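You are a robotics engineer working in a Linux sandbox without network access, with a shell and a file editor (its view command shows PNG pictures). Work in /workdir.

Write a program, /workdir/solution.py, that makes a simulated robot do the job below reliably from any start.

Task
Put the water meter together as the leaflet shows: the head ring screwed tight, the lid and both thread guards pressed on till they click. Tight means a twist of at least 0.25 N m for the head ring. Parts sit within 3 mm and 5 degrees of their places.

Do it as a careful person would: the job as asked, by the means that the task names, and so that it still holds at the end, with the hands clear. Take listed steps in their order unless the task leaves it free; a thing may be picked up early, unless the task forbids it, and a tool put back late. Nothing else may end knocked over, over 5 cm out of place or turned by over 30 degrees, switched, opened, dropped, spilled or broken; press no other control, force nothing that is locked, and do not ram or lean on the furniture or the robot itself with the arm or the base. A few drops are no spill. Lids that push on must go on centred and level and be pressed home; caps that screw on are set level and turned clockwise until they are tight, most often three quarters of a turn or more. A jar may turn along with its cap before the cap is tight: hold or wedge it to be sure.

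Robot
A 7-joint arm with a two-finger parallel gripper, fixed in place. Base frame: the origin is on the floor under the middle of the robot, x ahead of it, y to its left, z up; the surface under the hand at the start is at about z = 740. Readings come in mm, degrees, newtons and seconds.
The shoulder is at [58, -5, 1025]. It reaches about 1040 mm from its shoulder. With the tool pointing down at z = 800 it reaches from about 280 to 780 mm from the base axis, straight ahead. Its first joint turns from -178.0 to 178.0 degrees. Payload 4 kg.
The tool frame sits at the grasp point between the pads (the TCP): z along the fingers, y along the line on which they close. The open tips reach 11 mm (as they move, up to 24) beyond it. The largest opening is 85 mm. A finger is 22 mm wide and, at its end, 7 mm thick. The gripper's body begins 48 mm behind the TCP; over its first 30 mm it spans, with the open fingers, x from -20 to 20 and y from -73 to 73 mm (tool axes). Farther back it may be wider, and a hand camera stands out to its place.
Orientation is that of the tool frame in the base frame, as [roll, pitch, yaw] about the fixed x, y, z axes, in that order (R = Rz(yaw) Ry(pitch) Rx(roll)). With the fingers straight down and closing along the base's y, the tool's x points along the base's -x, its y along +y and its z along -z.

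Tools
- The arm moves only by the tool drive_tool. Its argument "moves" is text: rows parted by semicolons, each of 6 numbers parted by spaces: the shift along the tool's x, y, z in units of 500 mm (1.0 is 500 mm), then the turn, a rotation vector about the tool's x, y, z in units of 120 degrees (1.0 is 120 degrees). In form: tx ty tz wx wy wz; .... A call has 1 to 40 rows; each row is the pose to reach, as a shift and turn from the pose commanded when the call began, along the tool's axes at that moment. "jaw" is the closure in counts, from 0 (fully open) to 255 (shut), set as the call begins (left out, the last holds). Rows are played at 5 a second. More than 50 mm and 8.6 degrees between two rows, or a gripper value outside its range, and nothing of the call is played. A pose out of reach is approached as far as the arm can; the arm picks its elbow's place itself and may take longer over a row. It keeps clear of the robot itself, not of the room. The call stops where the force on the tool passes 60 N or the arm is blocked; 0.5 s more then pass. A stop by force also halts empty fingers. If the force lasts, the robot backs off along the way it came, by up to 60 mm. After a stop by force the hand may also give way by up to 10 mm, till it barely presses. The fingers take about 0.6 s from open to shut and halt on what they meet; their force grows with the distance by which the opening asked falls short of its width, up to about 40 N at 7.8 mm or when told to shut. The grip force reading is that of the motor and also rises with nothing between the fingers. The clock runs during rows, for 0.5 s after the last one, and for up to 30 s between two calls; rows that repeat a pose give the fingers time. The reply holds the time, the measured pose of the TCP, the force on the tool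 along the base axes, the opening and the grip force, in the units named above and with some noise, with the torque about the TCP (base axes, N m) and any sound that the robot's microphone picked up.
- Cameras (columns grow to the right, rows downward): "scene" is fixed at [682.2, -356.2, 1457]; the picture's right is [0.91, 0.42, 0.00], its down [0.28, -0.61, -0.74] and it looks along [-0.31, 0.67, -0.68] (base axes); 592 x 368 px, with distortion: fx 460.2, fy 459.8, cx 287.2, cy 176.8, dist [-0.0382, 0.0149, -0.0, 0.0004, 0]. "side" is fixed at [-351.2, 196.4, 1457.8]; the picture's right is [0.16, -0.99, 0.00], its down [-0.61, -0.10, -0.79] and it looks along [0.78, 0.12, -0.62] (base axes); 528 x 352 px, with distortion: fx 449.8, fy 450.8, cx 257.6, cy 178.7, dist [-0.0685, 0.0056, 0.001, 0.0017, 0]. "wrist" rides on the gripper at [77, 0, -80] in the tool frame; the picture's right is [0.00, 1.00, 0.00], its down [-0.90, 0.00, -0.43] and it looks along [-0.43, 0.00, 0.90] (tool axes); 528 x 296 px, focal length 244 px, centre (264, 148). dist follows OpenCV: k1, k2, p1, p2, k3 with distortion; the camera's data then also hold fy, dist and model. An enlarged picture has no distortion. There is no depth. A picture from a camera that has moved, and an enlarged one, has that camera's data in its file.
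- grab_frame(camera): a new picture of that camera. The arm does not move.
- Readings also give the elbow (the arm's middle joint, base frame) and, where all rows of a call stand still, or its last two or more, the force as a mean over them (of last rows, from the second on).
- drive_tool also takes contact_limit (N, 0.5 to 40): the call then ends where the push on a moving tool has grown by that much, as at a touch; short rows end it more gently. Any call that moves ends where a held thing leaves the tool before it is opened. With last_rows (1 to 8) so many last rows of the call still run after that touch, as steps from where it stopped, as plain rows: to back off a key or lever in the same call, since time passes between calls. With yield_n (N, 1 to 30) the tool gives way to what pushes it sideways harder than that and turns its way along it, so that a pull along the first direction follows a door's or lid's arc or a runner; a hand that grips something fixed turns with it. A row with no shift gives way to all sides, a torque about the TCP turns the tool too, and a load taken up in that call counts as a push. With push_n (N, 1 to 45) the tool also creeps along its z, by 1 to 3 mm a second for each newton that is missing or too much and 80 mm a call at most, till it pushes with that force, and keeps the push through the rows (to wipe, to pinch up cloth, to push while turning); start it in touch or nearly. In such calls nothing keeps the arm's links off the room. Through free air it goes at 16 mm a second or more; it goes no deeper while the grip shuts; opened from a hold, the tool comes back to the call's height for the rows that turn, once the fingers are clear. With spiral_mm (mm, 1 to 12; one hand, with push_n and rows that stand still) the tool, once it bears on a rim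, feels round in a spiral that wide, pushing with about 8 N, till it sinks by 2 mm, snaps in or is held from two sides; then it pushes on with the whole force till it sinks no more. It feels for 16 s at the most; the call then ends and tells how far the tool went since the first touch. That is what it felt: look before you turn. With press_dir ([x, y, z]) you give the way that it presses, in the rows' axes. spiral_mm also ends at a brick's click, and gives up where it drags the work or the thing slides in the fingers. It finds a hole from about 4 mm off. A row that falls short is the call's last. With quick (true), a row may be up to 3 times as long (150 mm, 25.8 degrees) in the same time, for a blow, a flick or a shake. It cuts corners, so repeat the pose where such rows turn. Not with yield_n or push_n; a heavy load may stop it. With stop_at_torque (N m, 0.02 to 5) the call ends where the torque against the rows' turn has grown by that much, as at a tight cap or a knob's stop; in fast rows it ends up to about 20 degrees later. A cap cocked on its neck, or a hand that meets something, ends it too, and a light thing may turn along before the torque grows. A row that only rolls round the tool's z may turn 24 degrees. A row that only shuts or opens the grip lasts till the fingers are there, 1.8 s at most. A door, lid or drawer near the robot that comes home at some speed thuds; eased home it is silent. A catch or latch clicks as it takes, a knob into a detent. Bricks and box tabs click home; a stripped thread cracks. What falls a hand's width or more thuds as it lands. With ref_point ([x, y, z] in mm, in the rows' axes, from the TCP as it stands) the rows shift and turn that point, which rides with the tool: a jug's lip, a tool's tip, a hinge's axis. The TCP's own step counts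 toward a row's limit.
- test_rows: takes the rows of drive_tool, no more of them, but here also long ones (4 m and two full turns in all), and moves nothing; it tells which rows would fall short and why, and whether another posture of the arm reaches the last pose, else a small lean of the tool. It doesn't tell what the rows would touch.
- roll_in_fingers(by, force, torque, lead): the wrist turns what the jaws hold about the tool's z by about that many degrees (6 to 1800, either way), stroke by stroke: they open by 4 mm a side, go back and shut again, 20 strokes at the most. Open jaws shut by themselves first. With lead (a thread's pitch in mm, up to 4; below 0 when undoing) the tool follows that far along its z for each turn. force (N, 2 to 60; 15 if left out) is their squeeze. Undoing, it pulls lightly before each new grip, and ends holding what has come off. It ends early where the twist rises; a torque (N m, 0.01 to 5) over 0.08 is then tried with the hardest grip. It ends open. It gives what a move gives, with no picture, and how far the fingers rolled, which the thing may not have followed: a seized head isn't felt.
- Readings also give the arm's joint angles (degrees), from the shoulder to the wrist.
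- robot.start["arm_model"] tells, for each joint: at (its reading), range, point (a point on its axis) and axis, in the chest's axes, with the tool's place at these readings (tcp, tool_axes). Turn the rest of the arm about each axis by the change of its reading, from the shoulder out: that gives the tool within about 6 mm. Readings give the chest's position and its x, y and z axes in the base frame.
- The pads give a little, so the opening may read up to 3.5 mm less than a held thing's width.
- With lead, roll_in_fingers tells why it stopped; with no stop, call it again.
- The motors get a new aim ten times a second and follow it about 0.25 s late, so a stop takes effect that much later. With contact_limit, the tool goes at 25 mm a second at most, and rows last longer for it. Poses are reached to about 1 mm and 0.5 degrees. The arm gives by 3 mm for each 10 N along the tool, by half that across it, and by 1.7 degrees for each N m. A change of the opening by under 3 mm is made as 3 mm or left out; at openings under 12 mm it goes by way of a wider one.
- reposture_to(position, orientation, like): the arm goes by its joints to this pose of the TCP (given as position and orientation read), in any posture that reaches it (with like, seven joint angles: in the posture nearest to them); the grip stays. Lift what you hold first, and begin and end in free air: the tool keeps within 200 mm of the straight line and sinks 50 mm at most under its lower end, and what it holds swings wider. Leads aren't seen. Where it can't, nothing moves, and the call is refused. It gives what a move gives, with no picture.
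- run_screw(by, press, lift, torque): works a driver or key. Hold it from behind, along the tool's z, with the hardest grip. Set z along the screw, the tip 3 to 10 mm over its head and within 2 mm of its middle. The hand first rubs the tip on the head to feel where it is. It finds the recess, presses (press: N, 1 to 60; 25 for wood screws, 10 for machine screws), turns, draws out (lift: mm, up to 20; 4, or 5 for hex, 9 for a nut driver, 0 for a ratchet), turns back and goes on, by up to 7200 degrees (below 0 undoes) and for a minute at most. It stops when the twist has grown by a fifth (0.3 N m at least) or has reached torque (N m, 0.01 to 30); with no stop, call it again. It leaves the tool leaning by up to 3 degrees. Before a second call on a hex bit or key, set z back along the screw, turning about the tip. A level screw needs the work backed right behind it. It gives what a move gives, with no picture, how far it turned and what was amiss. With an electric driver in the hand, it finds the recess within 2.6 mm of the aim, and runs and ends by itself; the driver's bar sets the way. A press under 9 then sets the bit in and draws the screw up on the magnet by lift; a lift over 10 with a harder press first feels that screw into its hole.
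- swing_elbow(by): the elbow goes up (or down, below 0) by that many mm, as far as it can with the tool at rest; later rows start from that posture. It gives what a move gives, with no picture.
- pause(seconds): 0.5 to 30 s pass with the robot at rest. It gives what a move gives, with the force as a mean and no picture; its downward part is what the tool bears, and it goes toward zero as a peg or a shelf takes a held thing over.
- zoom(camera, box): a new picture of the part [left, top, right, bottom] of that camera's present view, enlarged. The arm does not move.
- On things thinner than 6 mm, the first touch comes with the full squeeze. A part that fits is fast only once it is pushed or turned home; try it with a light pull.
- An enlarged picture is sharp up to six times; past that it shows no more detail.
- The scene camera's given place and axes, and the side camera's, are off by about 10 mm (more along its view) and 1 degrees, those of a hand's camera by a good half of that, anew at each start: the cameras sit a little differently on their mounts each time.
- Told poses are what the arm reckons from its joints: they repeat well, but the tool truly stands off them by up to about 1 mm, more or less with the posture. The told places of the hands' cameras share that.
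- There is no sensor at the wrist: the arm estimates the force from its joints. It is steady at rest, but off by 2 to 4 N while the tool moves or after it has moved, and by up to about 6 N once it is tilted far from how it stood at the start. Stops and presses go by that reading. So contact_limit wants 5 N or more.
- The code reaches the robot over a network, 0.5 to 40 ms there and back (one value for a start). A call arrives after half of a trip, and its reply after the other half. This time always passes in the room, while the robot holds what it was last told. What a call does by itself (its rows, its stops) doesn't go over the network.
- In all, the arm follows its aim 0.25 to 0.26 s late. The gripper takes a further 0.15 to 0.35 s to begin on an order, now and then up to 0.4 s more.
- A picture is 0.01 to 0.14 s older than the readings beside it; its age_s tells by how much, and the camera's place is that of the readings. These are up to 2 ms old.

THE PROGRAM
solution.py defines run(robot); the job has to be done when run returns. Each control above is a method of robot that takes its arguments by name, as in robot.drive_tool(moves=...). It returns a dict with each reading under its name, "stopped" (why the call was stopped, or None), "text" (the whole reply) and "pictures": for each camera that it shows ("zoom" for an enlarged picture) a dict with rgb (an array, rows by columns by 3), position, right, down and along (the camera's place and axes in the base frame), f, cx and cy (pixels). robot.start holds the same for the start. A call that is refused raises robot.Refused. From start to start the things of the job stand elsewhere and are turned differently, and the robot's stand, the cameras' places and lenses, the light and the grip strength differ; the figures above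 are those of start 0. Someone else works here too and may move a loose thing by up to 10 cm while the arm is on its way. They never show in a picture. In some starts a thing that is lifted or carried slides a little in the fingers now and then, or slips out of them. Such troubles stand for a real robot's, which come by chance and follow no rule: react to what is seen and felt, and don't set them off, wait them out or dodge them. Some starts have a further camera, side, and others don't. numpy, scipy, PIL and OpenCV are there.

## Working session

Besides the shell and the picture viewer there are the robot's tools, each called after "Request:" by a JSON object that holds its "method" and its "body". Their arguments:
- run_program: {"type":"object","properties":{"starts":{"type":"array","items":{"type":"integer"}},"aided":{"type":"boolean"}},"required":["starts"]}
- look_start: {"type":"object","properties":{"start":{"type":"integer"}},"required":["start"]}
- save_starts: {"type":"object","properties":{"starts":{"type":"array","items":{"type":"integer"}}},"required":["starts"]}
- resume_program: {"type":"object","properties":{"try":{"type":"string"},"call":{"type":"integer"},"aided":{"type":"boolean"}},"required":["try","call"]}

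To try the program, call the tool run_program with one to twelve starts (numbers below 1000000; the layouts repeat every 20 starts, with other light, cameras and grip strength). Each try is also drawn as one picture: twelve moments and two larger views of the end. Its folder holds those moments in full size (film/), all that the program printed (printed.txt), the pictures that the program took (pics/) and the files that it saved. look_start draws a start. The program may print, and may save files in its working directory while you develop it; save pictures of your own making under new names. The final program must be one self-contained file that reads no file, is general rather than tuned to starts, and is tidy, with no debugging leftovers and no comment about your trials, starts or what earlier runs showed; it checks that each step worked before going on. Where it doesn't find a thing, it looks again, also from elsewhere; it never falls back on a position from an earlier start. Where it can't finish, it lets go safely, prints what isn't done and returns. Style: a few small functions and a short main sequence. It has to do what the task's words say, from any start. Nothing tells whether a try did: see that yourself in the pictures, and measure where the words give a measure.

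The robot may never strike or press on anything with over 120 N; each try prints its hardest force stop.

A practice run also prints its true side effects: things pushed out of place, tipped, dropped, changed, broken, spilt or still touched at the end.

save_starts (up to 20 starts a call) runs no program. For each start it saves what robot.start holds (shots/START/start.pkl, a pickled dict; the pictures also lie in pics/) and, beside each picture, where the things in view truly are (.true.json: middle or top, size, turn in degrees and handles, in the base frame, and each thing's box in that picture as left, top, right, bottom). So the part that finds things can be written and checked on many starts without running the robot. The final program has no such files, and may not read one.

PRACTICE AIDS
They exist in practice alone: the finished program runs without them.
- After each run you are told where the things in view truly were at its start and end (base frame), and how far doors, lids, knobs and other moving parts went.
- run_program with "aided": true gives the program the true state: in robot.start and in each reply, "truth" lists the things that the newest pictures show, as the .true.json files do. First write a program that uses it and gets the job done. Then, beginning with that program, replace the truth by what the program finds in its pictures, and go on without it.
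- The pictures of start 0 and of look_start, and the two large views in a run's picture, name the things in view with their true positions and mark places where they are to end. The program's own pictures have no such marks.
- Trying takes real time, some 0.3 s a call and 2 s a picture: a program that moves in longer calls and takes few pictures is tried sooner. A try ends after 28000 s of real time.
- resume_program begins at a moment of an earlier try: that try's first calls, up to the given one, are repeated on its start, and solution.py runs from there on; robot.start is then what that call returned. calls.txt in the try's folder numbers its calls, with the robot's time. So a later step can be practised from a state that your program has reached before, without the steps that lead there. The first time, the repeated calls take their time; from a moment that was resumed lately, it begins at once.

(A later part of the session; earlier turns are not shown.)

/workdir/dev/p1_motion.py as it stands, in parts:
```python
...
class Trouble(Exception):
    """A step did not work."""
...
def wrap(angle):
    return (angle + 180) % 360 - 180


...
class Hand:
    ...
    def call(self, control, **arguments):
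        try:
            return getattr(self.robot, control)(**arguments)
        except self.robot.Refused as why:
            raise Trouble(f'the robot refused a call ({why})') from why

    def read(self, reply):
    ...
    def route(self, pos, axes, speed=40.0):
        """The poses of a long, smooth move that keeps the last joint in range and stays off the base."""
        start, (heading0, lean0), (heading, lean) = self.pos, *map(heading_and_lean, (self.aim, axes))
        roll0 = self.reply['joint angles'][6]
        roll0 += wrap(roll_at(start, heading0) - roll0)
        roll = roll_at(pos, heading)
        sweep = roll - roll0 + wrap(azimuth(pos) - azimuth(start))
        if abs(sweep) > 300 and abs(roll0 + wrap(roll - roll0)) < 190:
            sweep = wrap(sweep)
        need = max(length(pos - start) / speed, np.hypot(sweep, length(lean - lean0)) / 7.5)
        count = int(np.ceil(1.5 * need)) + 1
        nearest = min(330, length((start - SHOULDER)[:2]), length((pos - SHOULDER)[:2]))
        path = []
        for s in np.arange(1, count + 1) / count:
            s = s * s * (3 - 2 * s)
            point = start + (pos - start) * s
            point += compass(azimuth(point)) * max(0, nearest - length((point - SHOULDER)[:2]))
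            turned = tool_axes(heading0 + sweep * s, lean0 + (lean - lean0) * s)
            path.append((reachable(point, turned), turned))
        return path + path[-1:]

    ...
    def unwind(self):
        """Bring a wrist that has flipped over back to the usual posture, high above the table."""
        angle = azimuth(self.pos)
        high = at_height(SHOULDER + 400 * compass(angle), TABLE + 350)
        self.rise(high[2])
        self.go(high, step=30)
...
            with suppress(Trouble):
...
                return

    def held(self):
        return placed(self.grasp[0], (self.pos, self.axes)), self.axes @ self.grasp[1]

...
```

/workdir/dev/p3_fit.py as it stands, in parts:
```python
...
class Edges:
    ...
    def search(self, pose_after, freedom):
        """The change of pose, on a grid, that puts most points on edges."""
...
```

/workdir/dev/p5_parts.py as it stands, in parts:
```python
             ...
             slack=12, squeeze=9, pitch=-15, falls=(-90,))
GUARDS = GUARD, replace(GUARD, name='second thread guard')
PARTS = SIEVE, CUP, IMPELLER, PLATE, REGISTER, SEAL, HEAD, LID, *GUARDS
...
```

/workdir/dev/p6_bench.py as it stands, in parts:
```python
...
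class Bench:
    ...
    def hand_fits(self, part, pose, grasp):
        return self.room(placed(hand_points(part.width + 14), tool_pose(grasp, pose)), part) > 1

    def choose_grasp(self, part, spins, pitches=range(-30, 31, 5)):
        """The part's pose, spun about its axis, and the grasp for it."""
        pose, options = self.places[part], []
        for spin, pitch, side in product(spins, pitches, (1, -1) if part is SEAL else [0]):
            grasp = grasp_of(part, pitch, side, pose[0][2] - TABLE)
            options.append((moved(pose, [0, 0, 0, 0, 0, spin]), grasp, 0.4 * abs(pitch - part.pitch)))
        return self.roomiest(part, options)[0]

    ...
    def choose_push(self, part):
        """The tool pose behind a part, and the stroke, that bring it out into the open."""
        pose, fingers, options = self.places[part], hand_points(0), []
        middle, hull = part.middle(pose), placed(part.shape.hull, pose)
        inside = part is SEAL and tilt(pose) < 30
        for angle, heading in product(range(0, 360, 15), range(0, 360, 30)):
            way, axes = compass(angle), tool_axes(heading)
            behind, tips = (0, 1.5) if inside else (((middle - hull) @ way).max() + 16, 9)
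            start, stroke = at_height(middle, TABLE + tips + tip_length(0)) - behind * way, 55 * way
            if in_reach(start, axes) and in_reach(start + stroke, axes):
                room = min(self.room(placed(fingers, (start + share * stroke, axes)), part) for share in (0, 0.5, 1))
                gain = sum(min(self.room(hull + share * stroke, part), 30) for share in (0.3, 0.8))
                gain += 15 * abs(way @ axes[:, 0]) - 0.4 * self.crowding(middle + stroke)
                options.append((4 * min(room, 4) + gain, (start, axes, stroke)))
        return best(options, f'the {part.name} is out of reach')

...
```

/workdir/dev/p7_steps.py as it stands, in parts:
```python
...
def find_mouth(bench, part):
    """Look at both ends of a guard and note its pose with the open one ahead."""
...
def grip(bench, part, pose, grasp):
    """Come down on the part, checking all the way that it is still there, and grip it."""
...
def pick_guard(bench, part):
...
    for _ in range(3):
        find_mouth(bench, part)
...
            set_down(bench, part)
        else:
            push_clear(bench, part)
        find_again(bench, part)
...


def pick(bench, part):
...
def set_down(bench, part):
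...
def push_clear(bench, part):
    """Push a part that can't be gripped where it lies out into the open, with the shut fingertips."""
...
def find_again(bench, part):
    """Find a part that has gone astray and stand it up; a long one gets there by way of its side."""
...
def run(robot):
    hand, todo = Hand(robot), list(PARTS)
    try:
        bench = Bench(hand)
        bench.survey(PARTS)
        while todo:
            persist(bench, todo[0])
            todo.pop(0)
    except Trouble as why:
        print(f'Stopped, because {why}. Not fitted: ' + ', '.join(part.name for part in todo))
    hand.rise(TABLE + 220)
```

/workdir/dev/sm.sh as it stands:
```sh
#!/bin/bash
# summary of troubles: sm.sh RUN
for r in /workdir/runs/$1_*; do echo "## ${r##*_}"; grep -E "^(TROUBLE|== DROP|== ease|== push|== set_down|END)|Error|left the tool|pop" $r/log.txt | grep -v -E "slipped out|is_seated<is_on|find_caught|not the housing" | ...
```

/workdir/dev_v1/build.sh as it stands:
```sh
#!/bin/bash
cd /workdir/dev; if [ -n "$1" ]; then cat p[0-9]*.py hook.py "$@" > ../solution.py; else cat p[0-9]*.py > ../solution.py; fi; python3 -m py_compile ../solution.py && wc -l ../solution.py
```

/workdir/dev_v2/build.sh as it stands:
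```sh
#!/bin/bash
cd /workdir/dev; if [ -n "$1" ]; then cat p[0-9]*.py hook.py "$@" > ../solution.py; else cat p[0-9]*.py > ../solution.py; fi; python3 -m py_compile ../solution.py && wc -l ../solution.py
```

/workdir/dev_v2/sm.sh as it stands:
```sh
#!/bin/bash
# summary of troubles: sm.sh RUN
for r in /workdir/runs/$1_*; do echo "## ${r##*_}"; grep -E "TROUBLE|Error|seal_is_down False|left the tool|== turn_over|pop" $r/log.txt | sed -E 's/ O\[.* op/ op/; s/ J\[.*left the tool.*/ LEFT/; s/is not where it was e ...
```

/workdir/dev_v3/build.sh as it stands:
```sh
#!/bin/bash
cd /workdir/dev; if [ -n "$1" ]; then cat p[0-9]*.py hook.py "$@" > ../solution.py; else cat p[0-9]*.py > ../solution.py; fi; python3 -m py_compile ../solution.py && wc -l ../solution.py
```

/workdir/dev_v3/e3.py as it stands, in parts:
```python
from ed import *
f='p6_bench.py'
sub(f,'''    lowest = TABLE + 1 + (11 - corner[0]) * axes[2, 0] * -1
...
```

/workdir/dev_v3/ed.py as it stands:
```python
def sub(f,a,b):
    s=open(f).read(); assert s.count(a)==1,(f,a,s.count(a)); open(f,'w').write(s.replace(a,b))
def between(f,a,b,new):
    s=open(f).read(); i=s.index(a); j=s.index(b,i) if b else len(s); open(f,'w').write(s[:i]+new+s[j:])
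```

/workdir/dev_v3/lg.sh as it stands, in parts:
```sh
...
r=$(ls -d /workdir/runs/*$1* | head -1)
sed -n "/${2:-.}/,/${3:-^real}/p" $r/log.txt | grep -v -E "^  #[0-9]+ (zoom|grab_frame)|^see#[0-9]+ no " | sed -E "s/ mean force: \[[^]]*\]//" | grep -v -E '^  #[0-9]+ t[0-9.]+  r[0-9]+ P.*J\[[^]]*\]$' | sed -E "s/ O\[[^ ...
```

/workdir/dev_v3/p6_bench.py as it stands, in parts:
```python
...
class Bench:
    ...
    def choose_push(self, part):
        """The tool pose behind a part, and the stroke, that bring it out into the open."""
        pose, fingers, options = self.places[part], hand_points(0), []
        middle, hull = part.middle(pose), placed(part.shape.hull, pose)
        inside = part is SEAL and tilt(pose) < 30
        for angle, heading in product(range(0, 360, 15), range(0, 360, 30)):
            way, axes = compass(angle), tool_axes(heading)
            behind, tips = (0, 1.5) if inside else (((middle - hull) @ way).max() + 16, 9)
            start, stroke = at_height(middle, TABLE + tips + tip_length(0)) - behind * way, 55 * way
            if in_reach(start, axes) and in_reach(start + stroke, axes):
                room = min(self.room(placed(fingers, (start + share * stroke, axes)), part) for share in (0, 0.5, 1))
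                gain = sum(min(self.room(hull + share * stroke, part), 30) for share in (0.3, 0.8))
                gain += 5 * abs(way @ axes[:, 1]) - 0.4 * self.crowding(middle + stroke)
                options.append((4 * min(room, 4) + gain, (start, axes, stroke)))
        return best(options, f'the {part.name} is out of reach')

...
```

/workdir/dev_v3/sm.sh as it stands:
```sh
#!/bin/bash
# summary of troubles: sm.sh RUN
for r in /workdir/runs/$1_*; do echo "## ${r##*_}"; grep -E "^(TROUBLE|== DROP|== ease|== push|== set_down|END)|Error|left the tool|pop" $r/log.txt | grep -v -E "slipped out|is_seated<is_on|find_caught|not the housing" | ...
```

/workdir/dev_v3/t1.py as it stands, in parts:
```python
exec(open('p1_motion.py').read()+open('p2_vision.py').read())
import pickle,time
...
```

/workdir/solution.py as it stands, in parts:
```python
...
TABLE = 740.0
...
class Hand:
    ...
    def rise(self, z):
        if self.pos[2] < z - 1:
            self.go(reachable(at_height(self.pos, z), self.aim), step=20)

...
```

Request:
{"method": "resume_program", "body": {"try": "038_start62", "call": 439}}

```text
start 62: the program ran to its end; ended at 789 s after 5 calls; force stops 0; side effects: none; picture: runs/039_start62/film.png
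truly, at the start (base frame, mm): sieve basket middle [511.0, 333.0, 752.0], turned -75.0 degrees; measuring cup middle [341.0, 244.0, 755.0], turned -157.0 degrees; impeller middle [525.0, 214.0, 763.0], turned 178.0 degrees; bearing plate middle [442.0, 333.0, 747.0], turned -64.0 degrees; dial register middle [563.0, -101.0, 752.0], turned -58.0 degrees; seal ring middle [410.0, -85.0, 752.0], turned -90.0 degrees; head ring middle [633.0, -16.0, 771.0], turned 159.0 degrees; dial lid middle [289.0, -49.0, 746.0], turned 127.0 degrees; thread guard middle [441.0, -11.0, 756.0], turned -125.0 degrees; thread guard middle [381.0, 83.0, 756.0], turned -147.0 degrees; scrap tray middle [450.0, -425.0, 754.0], turned -90.0 degrees; trap cover middle [590.0, -470.0, 762.0], turned -90.0 degrees
truly, at the end (base frame, mm): sieve basket middle [500.0, 60.0, 804.0], turned -35.0 degrees; measuring cup middle [500.0, 60.0, 810.0], turned -157.0 degrees; impeller middle [501.0, 60.0, 821.0], turned -141.0 degrees; bearing plate middle [500.0, 60.0, 828.0], turned -64.0 degrees; dial register middle [501.0, 59.0, 847.0], turned 2.0 degrees; seal ring middle [500.0, 60.0, 798.0], turned -3.0 degrees; head ring middle [500.0, 60.0, 832.0], turned -152.0 degrees; dial lid middle [501.0, 60.0, 863.0], turned -153.0 degrees; thread guard middle [530.0, -100.0, 756.0], turned -50.0 degrees; thread guard middle [500.0, 120.0, 777.0], turned -179.0 degrees
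truly, parts that move: brown mailer right inner wall turns from 90 (shut) to 0 (open) degrees: 0 at the start, 0 to 0 on the way, 0 at the end; brown mailer right wall top turns from 90 (shut) to 0 (open) degrees: 0 at the start, 0 to 0 on the way, 0 at the end; brown mailer right back ear turns from 90 (shut) to 0 (open) degrees: 0 at the start, 0 to 0 on the way, 0 at the end; brown mailer right outer wall turns from 90 (shut) to 0 (open) degrees: -0 at the start, -0 to -0 on the way, -0 at the end; brown mailer right lid wing turns from 90 (shut) to 0 (open) degrees: 0 at the start, 0 to 0 on the way, 0 at the end
[41.4, 22.0, 76.5, 86.8, 158.5, -87.6, -145.3]
400 350 [41.3, 22.1, 76.5, 86.7, 158.4, -87.8, -145.2]
no 0 no 169 no 79 ok -101 [-10.2, 12.0, 1.2, 84.8, -0.3, 83.4, -89.5] 788.9
```

```bash
cd /workdir/dev; python3 - <<'E'
from ed import *
between('p1_motion.py','''        with suppress(Trouble):
            self.read(self.call('reposture_to\'''','    def held(self)','''        for roll in sorted(range(-135, 136, 45), key=lambda roll: abs(roll - self.reply['joint angles'][6])):
            with suppress(Trouble):
                self.read(self.call('reposture_to', position=high.tolist(), orientation=[180, 0, wrap(angle + roll)],
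                                    like=[angle, 15, 0, 85, 0, 80, roll]))
                return

''')
between('p7_steps.py','def pick_guard(bench, part):','def pick(bench, part):','''def pick_guard(bench, part):
    """Take a guard mouth ahead, leaning back; where the hand has no room for that, first get it out."""
    for _ in range(3):
        find_mouth(bench, part)
        choice = bench.choose_grasp(part, [0], range(-30, -4, 5))
        if bench.hand_fits(part, *choice):
            return grip(bench, part, *choice)
        choice = bench.choose_grasp(part, [0, 180], range(-45, 46, 5))
        if bench.hand_fits(part, *choice):
            grip(bench, part, *choice)
            set_down(bench, part)
        else:
            push_clear(bench, part)
        find_again(bench, part)
    raise Trouble(f'there is no room to grip the {part.name}')


''')
sub('p6_bench.py',"gain += 5 * abs(way @ axes[:, 1]) -","gain += 15 * abs(way @ axes[:, 0]) -")
E
./build.sh x_log.py; sed -n '/def unwind/,/def held/p' p1_motion.py
```

```text
1612 ../solution.py
    def unwind(self):
        """Bring a wrist that has flipped over back to the usual posture, high above the table."""
        angle = azimuth(self.pos)
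        high = at_height(SHOULDER + 400 * compass(angle), TABLE + 350)
        self.rise(high[2])
        self.go(high, step=30)
        for roll in sorted(range(-135, 136, 45), key=lambda roll: abs(roll - self.reply['joint angles'][6])):
            with suppress(Trouble):
                self.read(self.call('reposture_to', position=high.tolist(), orientation=[180, 0, wrap(angle + roll)],
                                    like=[angle, 15, 0, 85, 0, 80, roll]))
                return

    def held(self):
```

Request:
{"method": "run_program", "body": {"starts": [82,102], "aided": true}}

```text
start 82: the program ran to its end; ended at 753 s after 449 calls; force stops 0; side effects: none; picture: runs/040_start82/film.png
truly, at the start (base frame, mm): sieve basket middle [511.0, 333.0, 752.0], turned -75.0 degrees; measuring cup middle [341.0, 244.0, 755.0], turned -157.0 degrees; impeller middle [525.0, 215.0, 763.0], turned 178.0 degrees; bearing plate middle [442.0, 334.0, 747.0], turned -64.0 degrees; dial register middle [563.0, -100.0, 752.0], turned -58.0 degrees; seal ring middle [410.0, -85.0, 752.0], turned -90.0 degrees; head ring middle [633.0, -16.0, 771.0], turned 159.0 degrees; dial lid middle [289.0, -49.0, 746.0], turned 127.0 degrees; thread guard middle [441.0, -11.0, 756.0], turned -125.0 degrees; thread guard middle [381.0, 84.0, 756.0], turned -146.0 degrees; seal tin middle [420.0, 540.0, 748.0], turned -90.0 degrees; brown mailer right inner wall middle [415.0, 643.0, 741.0], turned to 0.0 degrees (shut 90.0, open 0.0)
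truly, at the end (base frame, mm): sieve basket middle [500.0, 60.0, 804.0], turned -35.0 degrees; measuring cup middle [501.0, 60.0, 810.0], turned -158.0 degrees; impeller middle [501.0, 60.0, 821.0], turned -138.0 degrees; bearing plate middle [501.0, 60.0, 828.0], turned -65.0 degrees; dial register middle [500.0, 60.0, 847.0], turned -8.0 degrees; seal ring middle [500.0, 60.0, 798.0], turned -3.0 degrees; head ring middle [500.0, 60.0, 832.0], turned -150.0 degrees; dial lid middle [500.0, 60.0, 863.0], turned -152.0 degrees; thread guard middle [500.0, -1.0, 777.0], turned 0.0 degrees; thread guard middle [500.0, 121.0, 777.0], turned -180.0 degrees; leaflet middle [804.0, 48.0, 873.0], turned -91.0 degrees
truly, parts that move: brown mailer right inner wall turns from 90 (shut) to 0 (open) degrees: 0 at the start, 0 to 0 on the way, 0 at the end; brown mailer right wall top turns from 90 (shut) to 0 (open) degrees: 0 at the start, 0 to 0 on the way, 0 at the end; brown mailer right back ear turns from 90 (shut) to 0 (open) degrees: 0 at the start, 0 to 0 on the way, 0 at the end; brown mailer right outer wall turns from 90 (shut) to 0 (open) degrees: -0 at the start, -0 to -0 on the way, -0 at the end; brown mailer right front ear turns from 90 (shut) to 0 (open) degrees: -0 at the start, -0 to -0 on the way, -0 at the end

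start 102: the program ran to its end; ended at 753 s after 449 calls; force stops 0; side effects: none; picture: runs/040_start102/film.png
truly, at the start (base frame, mm): sieve basket middle [511.0, 333.0, 752.0], turned -75.0 degrees; measuring cup middle [341.0, 244.0, 755.0], turned -157.0 degrees; impeller middle [525.0, 214.0, 763.0], turned 178.0 degrees; bearing plate middle [442.0, 333.0, 747.0], turned -64.0 degrees; dial register middle [563.0, -101.0, 752.0], turned -58.0 degrees; seal ring middle [410.0, -85.0, 752.0], turned -90.0 degrees; head ring middle [633.0, -16.0, 771.0], turned 159.0 degrees; dial lid middle [289.0, -49.0, 746.0], turned 127.0 degrees; thread guard middle [441.0, -11.0, 756.0], turned -125.0 degrees; thread guard middle [381.0, 83.0, 756.0], turned -147.0 degrees; seal tin middle [420.0, 540.0, 748.0], turned -90.0 degrees
truly, at the end (base frame, mm): sieve basket middle [500.0, 60.0, 804.0], turned -35.0 degrees; measuring cup middle [500.0, 60.0, 810.0], turned -158.0 degrees; impeller middle [500.0, 60.0, 821.0], turned -141.0 degrees; bearing plate middle [500.0, 59.0, 828.0], turned -66.0 degrees; dial register middle [501.0, 59.0, 847.0], turned 0.0 degrees; seal ring middle [501.0, 60.0, 798.0], turned 8.0 degrees; head ring middle [500.0, 60.0, 832.0], turned -150.0 degrees; dial lid middle [500.0, 60.0, 863.0], turned -133.0 degrees; thread guard middle [500.0, -1.0, 777.0], turned -6.0 degrees; thread guard middle [500.0, 120.0, 777.0], turned -179.0 degrees; leaflet middle [804.0, 48.0, 873.0], turned -91.0 degrees
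truly, parts that move: brown mailer right inner wall turns from 90 (shut) to 0 (open) degrees: 0 at the start, 0 to 0 on the way, 0 at the end; brown mailer right wall top turns from 90 (shut) to 0 (open) degrees: 0 at the start, 0 to 0 on the way, 0 at the end; brown mailer right back ear turns from 90 (shut) to 0 (open) degrees: 0 at the start, 0 to 0 on the way, 0 at the end; brown mailer right outer wall turns from 90 (shut) to 0 (open) degrees: -0 at the start, -0 to -0 on the way, -0 at the end; brown mailer right front ear turns from 90 (shut) to 0 (open) degrees: -0 at the start, -0 to -0 on the way, -0 at the end
```

```bash
cd /workdir/dev; ./sm.sh 040 | cut -c1-500; sed -n '/fit_part second/,$p' ../runs/040_start82/log.txt | grep -E "choose_|TROUBLE|stopped|push_clear|set_down|hand_fits|unwind|reposture|look_closely" | grep -v -E "out of view|is_seated" | sed -E 's/ M\[[^]]*\]//; s/ d \[.* tilt/ tilt/; s/ mean force.*//; s/the force on the tool.*/touch/; s/second thread guard/G2/g; s/<[a-z_<]+//; s/np.float64//; s/array//; s/ J\[[^]]*\]//' | cut -c1-150 | head -14
```

```text
## start102
push_clear second thread guard;set_down second thread guard;END;
## start82
#156 t189.2  r3 P[564.5, -100.6, 786.8] op38.0 g0.6 LEFT;push_clear second thread guard;END;
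-> choose_grasp (([438.32,  -4.48, 766.49]), 'head', -62, 'pitch', -20)
-> hand_fits (False, (-9.3))
-> choose_grasp (([434.32,   3.01, 765.34]), 'head', -62, 'pitch', -45)
-> hand_fits (False, (-3.5))
== push_clear G2 # 371
see#389 ok G2 measure_loose [417.62   8.22 758.72] tilt 0.2 sup 0.86 col True ('T', [417.0, 9.0, 756.0], 90) ('T', [500.0, 121.0, 777.0], 90)
-> choose_grasp (([412.98,  13.78, 769.62]), 'head', -48, 'pitch', -15)
-> hand_fits (True, (10.1))
```

```bash
cd /workdir/dev; ./build.sh x_log.py x_5.py; rm -rf /workdir/dev_v3; cp -r /workdir/dev /workdir/dev_v3
```

```text
1630 ../solution.py
```

Request:
{"method": "run_program", "body": {"starts": [25,27,28,32], "aided": true}}

```text
start 25: the program ran to its end; ended at 1163 s after 519 calls; force stops 0; side effects: none; picture: runs/041_start25/film.png
truly, at the start (base frame, mm): sieve basket middle [422.0, -80.0, 752.0], turned -92.0 degrees; measuring cup middle [404.0, 42.0, 755.0], turned -139.0 degrees; impeller middle [353.0, 143.0, 763.0], turned -79.0 degrees; bearing plate middle [317.0, -91.0, 747.0], turned 141.0 degrees; dial register middle [549.0, -238.0, 752.0], turned -106.0 degrees; seal ring middle [410.0, -234.0, 752.0], turned -90.0 degrees; head ring middle [515.0, 24.0, 771.0], turned -36.0 degrees; dial lid middle [388.0, -373.0, 746.0], turned -150.0 degrees; thread guard middle [336.0, -22.0, 756.0], turned -162.0 degrees; thread guard middle [460.0, -172.0, 756.0], turned -139.0 degrees
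truly, at the end (base frame, mm): sieve basket middle [500.0, -90.0, 804.0], turned -28.0 degrees; measuring cup middle [500.0, -90.0, 810.0], turned -97.0 degrees; impeller middle [500.0, -90.0, 821.0], turned -37.0 degrees; bearing plate middle [500.0, -89.0, 828.0], turned -66.0 degrees; dial register middle [501.0, -90.0, 847.0], turned -36.0 degrees; seal ring middle [499.0, -90.0, 798.0], turned -101.0 degrees; head ring middle [771.0, 350.0, 768.0], turned 46.0 degrees; dial lid middle [388.0, -373.0, 746.0], turned -150.0 degrees; thread guard middle [336.0, -22.0, 756.0], turned -162.0 degrees; thread guard middle [462.0, -205.0, 749.0], turned 17.0 degrees; brown mailer right lid wing middle [592.0, 584.0, 741.0], turned to 0.0 degrees (shut 90.0, open 0.0); seal tin middle [420.0, 390.0, 748.0], turned -90.0 degrees; brown mailer right back ear middle [503.0, 575.0, 741.0], turned to 0.0 degrees (shut 90.0, open 0.0); leaflet middle [844.0, 690.0, 873.0], turned -90.0 degrees; brown mailer right inner wall middle [415.0, 493.0, 741.0], turned to 0.0 degrees (shut 90.0, open 0.0); brown mailer tuck flap middle [675.0, 690.0, 741.0], turned to -0.0 degrees (shut 90.0, open 0.0)
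truly, parts that move: brown mailer right inner wall turns from 90 (shut) to 0 (open) degrees: 0 at the start, 0 to 0 on the way, 0 at the end; brown mailer right wall top turns from 90 (shut) to 0 (open) degrees: 0 at the start, 0 to 0 on the way, 0 at the end; brown mailer right outer wall turns from 90 (shut) to 0 (open) degrees: -0 at the start, -0 to -0 on the way, -0 at the end; brown mailer right front ear turns from 90 (shut) to 0 (open) degrees: -0 at the start, -0 to -0 on the way, -0 at the end; brown mailer right back ear turns from 90 (shut) to 0 (open) degrees: 0 at the start, 0 to 0 on the way, 0 at the end; brown mailer right lid wing turns from 90 (shut) to 0 (open) degrees: 0 at the start, 0 to 0 on the way, 0 at the end; brown mailer tuck flap turns from 90 (shut) to 0 (open) degrees: -0 at the start, -0 to -0 on the way, -0 at the end
Stopped, because the head ring is out of reach. Not fitted: head ring, dial lid, thread guard, second thread guard

start 27: the program ran to its end; ended at 247 s after 195 calls; force stops 0; side effects: wm plate on the floor; picture: runs/041_start27/film.png
truly, at the start (base frame, mm): sieve basket middle [498.0, 380.0, 752.0], turned 115.0 degrees; measuring cup middle [342.0, 749.0, 755.0], turned -62.0 degrees; impeller middle [303.0, 421.0, 763.0], turned 12.0 degrees; bearing plate middle [223.0, 562.0, 747.0], turned 15.0 degrees; dial register middle [368.0, 602.0, 752.0], turned -133.0 degrees; seal ring middle [456.0, 265.0, 752.0], turned -45.0 degrees; head ring middle [277.0, 229.0, 771.0], turned -31.0 degrees; dial lid middle [611.0, 274.0, 746.0], turned 168.0 degrees; thread guard middle [248.0, 384.0, 756.0], turned -137.0 degrees; thread guard middle [417.0, 307.0, 756.0], turned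 -97.0 degrees
truly, at the end (base frame, mm): sieve basket middle [417.0, 432.0, 804.0], turned 91.0 degrees; measuring cup middle [417.0, 431.0, 810.0], turned -16.0 degrees; impeller middle [417.0, 431.0, 821.0], turned 58.0 degrees; bearing plate middle [2684.0, -364.0, 20.0], turned -13.0 degrees; dial register middle [368.0, 602.0, 752.0], turned -133.0 degrees; seal ring middle [456.0, 265.0, 752.0], turned -45.0 degrees; head ring middle [277.0, 229.0, 771.0], turned -31.0 degrees; dial lid middle [611.0, 274.0, 746.0], turned 168.0 degrees; thread guard middle [248.0, 384.0, 756.0], turned -137.0 degrees; thread guard middle [417.0, 307.0, 756.0], turned -97.0 degrees; seal tin middle [21.0, 714.0, 748.0], turned -45.0 degrees; brown mailer right inner wall middle [-55.0, 783.0, 741.0], turned to 0.0 degrees (shut 90.0, open 0.0); brown mailer right wall top middle [-80.0, 808.0, 741.0], turned to 0.0 degrees (shut 90.0, open 0.0); brown mailer right outer wall middle [-106.0, 834.0, 741.0], turned to -0.0 degrees (shut 90.0, open 0.0); brown mailer right front ear middle [-175.0, 779.0, 741.0], turned to -0.0 degrees (shut 90.0, open 0.0); brown mailer right back ear middle [-51.0, 903.0, 741.0], turned to 0.0 degrees (shut 90.0, open 0.0)
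truly, parts that move: brown mailer right inner wall turns from 90 (shut) to 0 (open) degrees: 0 at the start, 0 to 0 on the way, 0 at the end; brown mailer right wall top turns from 90 (shut) to 0 (open) degrees: 0 at the start, 0 to 0 on the way, 0 at the end; brown mailer right lid wing turns from 90 (shut) to 0 (open) degrees: 0 at the start, 0 to 0 on the way, 0 at the end; brown mailer right back ear turns from 90 (shut) to 0 (open) degrees: 0 at the start, 0 to 0 on the way, 0 at the end; brown mailer right outer wall turns from 90 (shut) to 0 (open) degrees: -0 at the start, -0 to -0 on the way, -0 at the end; brown mailer right front ear turns from 90 (shut) to 0 (open) degrees: -0 at the start, -0 to -0 on the way, -0 at the end
Stopped, because the bearing plate is nowhere to be seen. Not fitted: bearing plate, dial register, seal ring, head ring, dial lid, thread guard, second thread guard

start 28: the program ran to its end; ended at 1208 s after 686 calls; force stops 0; side effects: none; picture: runs/041_start28/film.png
truly, at the start (base frame, mm): sieve basket middle [116.0, 476.0, 752.0], turned -162.0 degrees; measuring cup middle [286.0, 582.0, 755.0], turned 137.0 degrees; impeller middle [361.0, 661.0, 763.0], turned 146.0 degrees; bearing plate middle [147.0, 649.0, 747.0], turned 164.0 degrees; dial register middle [489.0, 530.0, 752.0], turned -44.0 degrees; seal ring middle [421.0, 302.0, 752.0], turned -46.0 degrees; head ring middle [474.0, 392.0, 771.0], turned 124.0 degrees; dial lid middle [622.0, 264.0, 746.0], turned -55.0 degrees; thread guard middle [285.0, 396.0, 756.0], turned -119.0 degrees; thread guard middle [334.0, 300.0, 756.0], turned -85.0 degrees
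truly, at the end (base frame, mm): sieve basket middle [381.0, 466.0, 804.0], turned -125.0 degrees; measuring cup middle [381.0, 466.0, 810.0], turned -164.0 degrees; impeller middle [381.0, 467.0, 821.0], turned -98.0 degrees; bearing plate middle [381.0, 466.0, 828.0], turned 166.0 degrees; dial register middle [382.0, 467.0, 847.0], turned 46.0 degrees; seal ring middle [381.0, 467.0, 798.0], turned 46.0 degrees; head ring middle [382.0, 467.0, 832.0], turned -101.0 degrees; dial lid middle [382.0, 467.0, 863.0], turned -154.0 degrees; thread guard middle [339.0, 510.0, 777.0], turned -135.0 degrees; thread guard middle [425.0, 424.0, 777.0], turned 45.0 degrees; leaflet middle [601.0, 641.0, 873.0], turned -45.0 degrees
truly, parts that move: brown mailer right inner wall turns from 90 (shut) to 0 (open) degrees: 0 at the start, 0 to 0 on the way, 0 at the end; brown mailer right wall top turns from 90 (shut) to 0 (open) degrees: 0 at the start, 0 to 0 on the way, 0 at the end; brown mailer right outer wall turns from 90 (shut) to 0 (open) degrees: -0 at the start, -0 to -0 on the way, -0 at the end; brown mailer right back ear turns from 90 (shut) to 0 (open) degrees: 0 at the start, 0 to 0 on the way, 0 at the end; brown mailer right front ear turns from 90 (shut) to 0 (open) degrees: -0 at the start, -0 to -0 on the way, -0 at the end

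start 32: the program ran to its end; ended at 1248 s after 691 calls; force stops 0; side effects: none; picture: runs/041_start32/film.png
truly, at the start (base frame, mm): sieve basket middle [599.0, 370.0, 752.0], turned 148.0 degrees; measuring cup middle [321.0, 723.0, 755.0], turned 138.0 degrees; impeller middle [670.0, 411.0, 763.0], turned 88.0 degrees; bearing plate middle [362.0, 611.0, 747.0], turned -49.0 degrees; dial register middle [249.0, 542.0, 752.0], turned 63.0 degrees; seal ring middle [527.0, 265.0, 752.0], turned -45.0 degrees; head ring middle [596.0, 477.0, 771.0], turned -40.0 degrees; dial lid middle [809.0, 314.0, 746.0], turned -75.0 degrees; thread guard middle [340.0, 427.0, 756.0], turned -127.0 degrees; thread guard middle [393.0, 402.0, 756.0], turned -92.0 degrees
truly, at the end (base frame, mm): sieve basket middle [489.0, 431.0, 804.0], turned 135.0 degrees; measuring cup middle [488.0, 431.0, 810.0], turned 2.0 degrees; impeller middle [488.0, 431.0, 821.0], turned 180.0 degrees; bearing plate middle [488.0, 431.0, 828.0], turned 30.0 degrees; dial register middle [488.0, 432.0, 847.0], turned 90.0 degrees; seal ring middle [488.0, 431.0, 798.0], turned -103.0 degrees; head ring middle [488.0, 431.0, 832.0], turned 33.0 degrees; dial lid middle [488.0, 431.0, 863.0], turned 20.0 degrees; thread guard middle [531.0, 389.0, 777.0], turned -135.0 degrees; thread guard middle [445.0, 474.0, 777.0], turned -135.0 degrees; leaflet middle [696.0, 649.0, 873.0], turned -42.0 degrees
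truly, parts that move: brown mailer right inner wall turns from 90 (shut) to 0 (open) degrees: 0 at the start, 0 to 0 on the way, 0 at the end; brown mailer right wall top turns from 90 (shut) to 0 (open) degrees: 0 at the start, 0 to 0 on the way, 0 at the end; brown mailer right lid wing turns from 90 (shut) to 0 (open) degrees: 0 at the start, 0 to 0 on the way, 0 at the end; brown mailer right back ear turns from 90 (shut) to 0 (open) degrees: 0 at the start, 0 to 0 on the way, 0 at the end; brown mailer right outer wall turns from 90 (shut) to 0 (open) degrees: -0 at the start, -0 to -0 on the way, -0 at the end; brown mailer right front ear turns from 90 (shut) to 0 (open) degrees: -0 at the start, -0 to -0 on the way, -0 at the end
```

```bash
cd /workdir/dev; ./sm.sh 041 | cut -c1-700; python3 - <<'E'
import re,glob
out=[];n=0
for f in sorted(glob.glob('/workdir/runs/0[34]*/log.txt')):
    r=f.split('/')[3]
    if r[:3] in('034','035','036','039'): continue
    n+=1; part=''
    for l in open(f):
        if l.startswith('== fit_part'): part=l.split()[3]
        if 'left the tool' in l and ' P[' in l: out.append(f"{part}:{eval(re.search(r' P(\[[^]]*\])',l).group(1))[2]-740:.0f}")
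print(n,'runs',len(out),'slips (part:TCP height)',' '.join(out))
E
```

```text
## start25
DROP sieve basket off 41 z 89;2 ! sieve basket NOT THERE measure_loose<look_closely;! sieve basket NOT THERE grip;push_clear sieve basket;! sieve basket NOT THERE grip;push_clear sieve basket;! sieve basket NOT THERE grip;DROP bearing plate off 42 z 125;ease_seal_down;DROP head ring off 63 z 140;! head ring is out of reach roomiest<choose_fallen_grasp<find_again;push_clear head ring;! head ring is out of reach choose_push<push_clear<find_again;push_clear head ring;! head ring is out of reach choose_push<push_clear<find_again;push_clear head ring;! head ring is out of reach choose_push<push_clear<find_again;push_clear head ring;! head ring is out of reach choose_push<push_clear<find_again;pus
## start27
DROP bearing plate off 41 z 125;! bearing plate is nowhere to be seen locate<find_again;END;
## start28
DROP sieve basket off 105 z 78;DROP measuring cup off 16 z 97;DROP impeller off 97 z 106;set_down impeller;DROP dial register off 24 z 125;DROP dial lid off 20 z 144;set_down dial lid;DROP thread guard off 1 z 59;set_down thread guard;DROP second thread guard off 1 z 48;set_down second thread guard;END;
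## start32
DROP sieve basket off 26 z 88;! fingers met something at the sieve basket grip<find_again;! sieve basket NOT THERE grip;set_down sieve basket;2 ! sieve basket NOT THERE measure_loose<look_closely;set_down sieve basket;! measuring cup NOT THERE grip;DROP measuring cup off 11 z 97;set_down measuring cup;DROP bearing plate off 38 z 124;DROP seal ring off 98 z 140;DROP head ring off 1 z 140;END;
45 runs 17 slips (part:TCP height) :62 #:76 ring:62 ring:75 ring:75 ring:162 basket:155 cup:65 lid:89 guard:95 ring:43 lid:44 lid:90 plate:110 ring:81 lid:41 register:47
```

```bash
cd /workdir/dev; python3 - <<'E'
from ed import *
sub('p7_steps.py','''    hand.rise(TABLE + 220)''','''    with suppress(Trouble):
        hand.rise(TABLE + 220)''')
E
./build.sh; cd ..; rm -rf dev_v3; cp -r dev dev_v3; cp solution.py dev_v3/solution_clean.py; grep -n -E "LOG|truth|open\(|pickle|print\(|start [0-9]|trial" solution.py; awk 'length>120' solution.py | wc -l; tail -42 solution.py
```

```text
1534 ../solution.py
1532:        print(f'Stopped, because {why}. Not fitted: ' + ', '.join(part.name for part in todo))
0
    on_table = length((bench.places[part][0] - bench.housing[0])[:2]) > 35
    if stacked and HEAD not in stacked and on_table and not is_on(bench, stacked[-1]):
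        with suppress(Missing):
            persist(bench, stacked[-1])


def fit_part(bench, part, again):
    lost = again or part not in bench.places
    if not (lost and is_on(bench, part)):
        if lost:
            find_again(bench, part)
            check_beneath(bench, part)
        pick(bench, part)
        bench.hand.snaps = 0
        (push_on_guard if part in GUARDS else slip_on_seal if part is SEAL else stack)(bench, part)
    make_fast(bench, part)
    bench.places.pop(part, None)


def persist(bench, part):
    """Fit a part, starting over where something goes wrong."""
    for attempt in range(ATTEMPTS):
        try:
            return fit_part(bench, part, again=attempt > 0)
        except Trouble as trouble:
            let_go(bench, part)
            if isinstance(trouble, Missing) or attempt == ATTEMPTS - 1:
                raise


def run(robot):
    hand, todo = Hand(robot), list(PARTS)
    try:
        bench = Bench(hand)
        bench.survey(PARTS)
        while todo:
            persist(bench, todo[0])
            todo.pop(0)
    except Trouble as why:
        print(f'Stopped, because {why}. Not fitted: ' + ', '.join(part.name for part in todo))
    with suppress(Trouble):
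        hand.rise(TABLE + 220)
```

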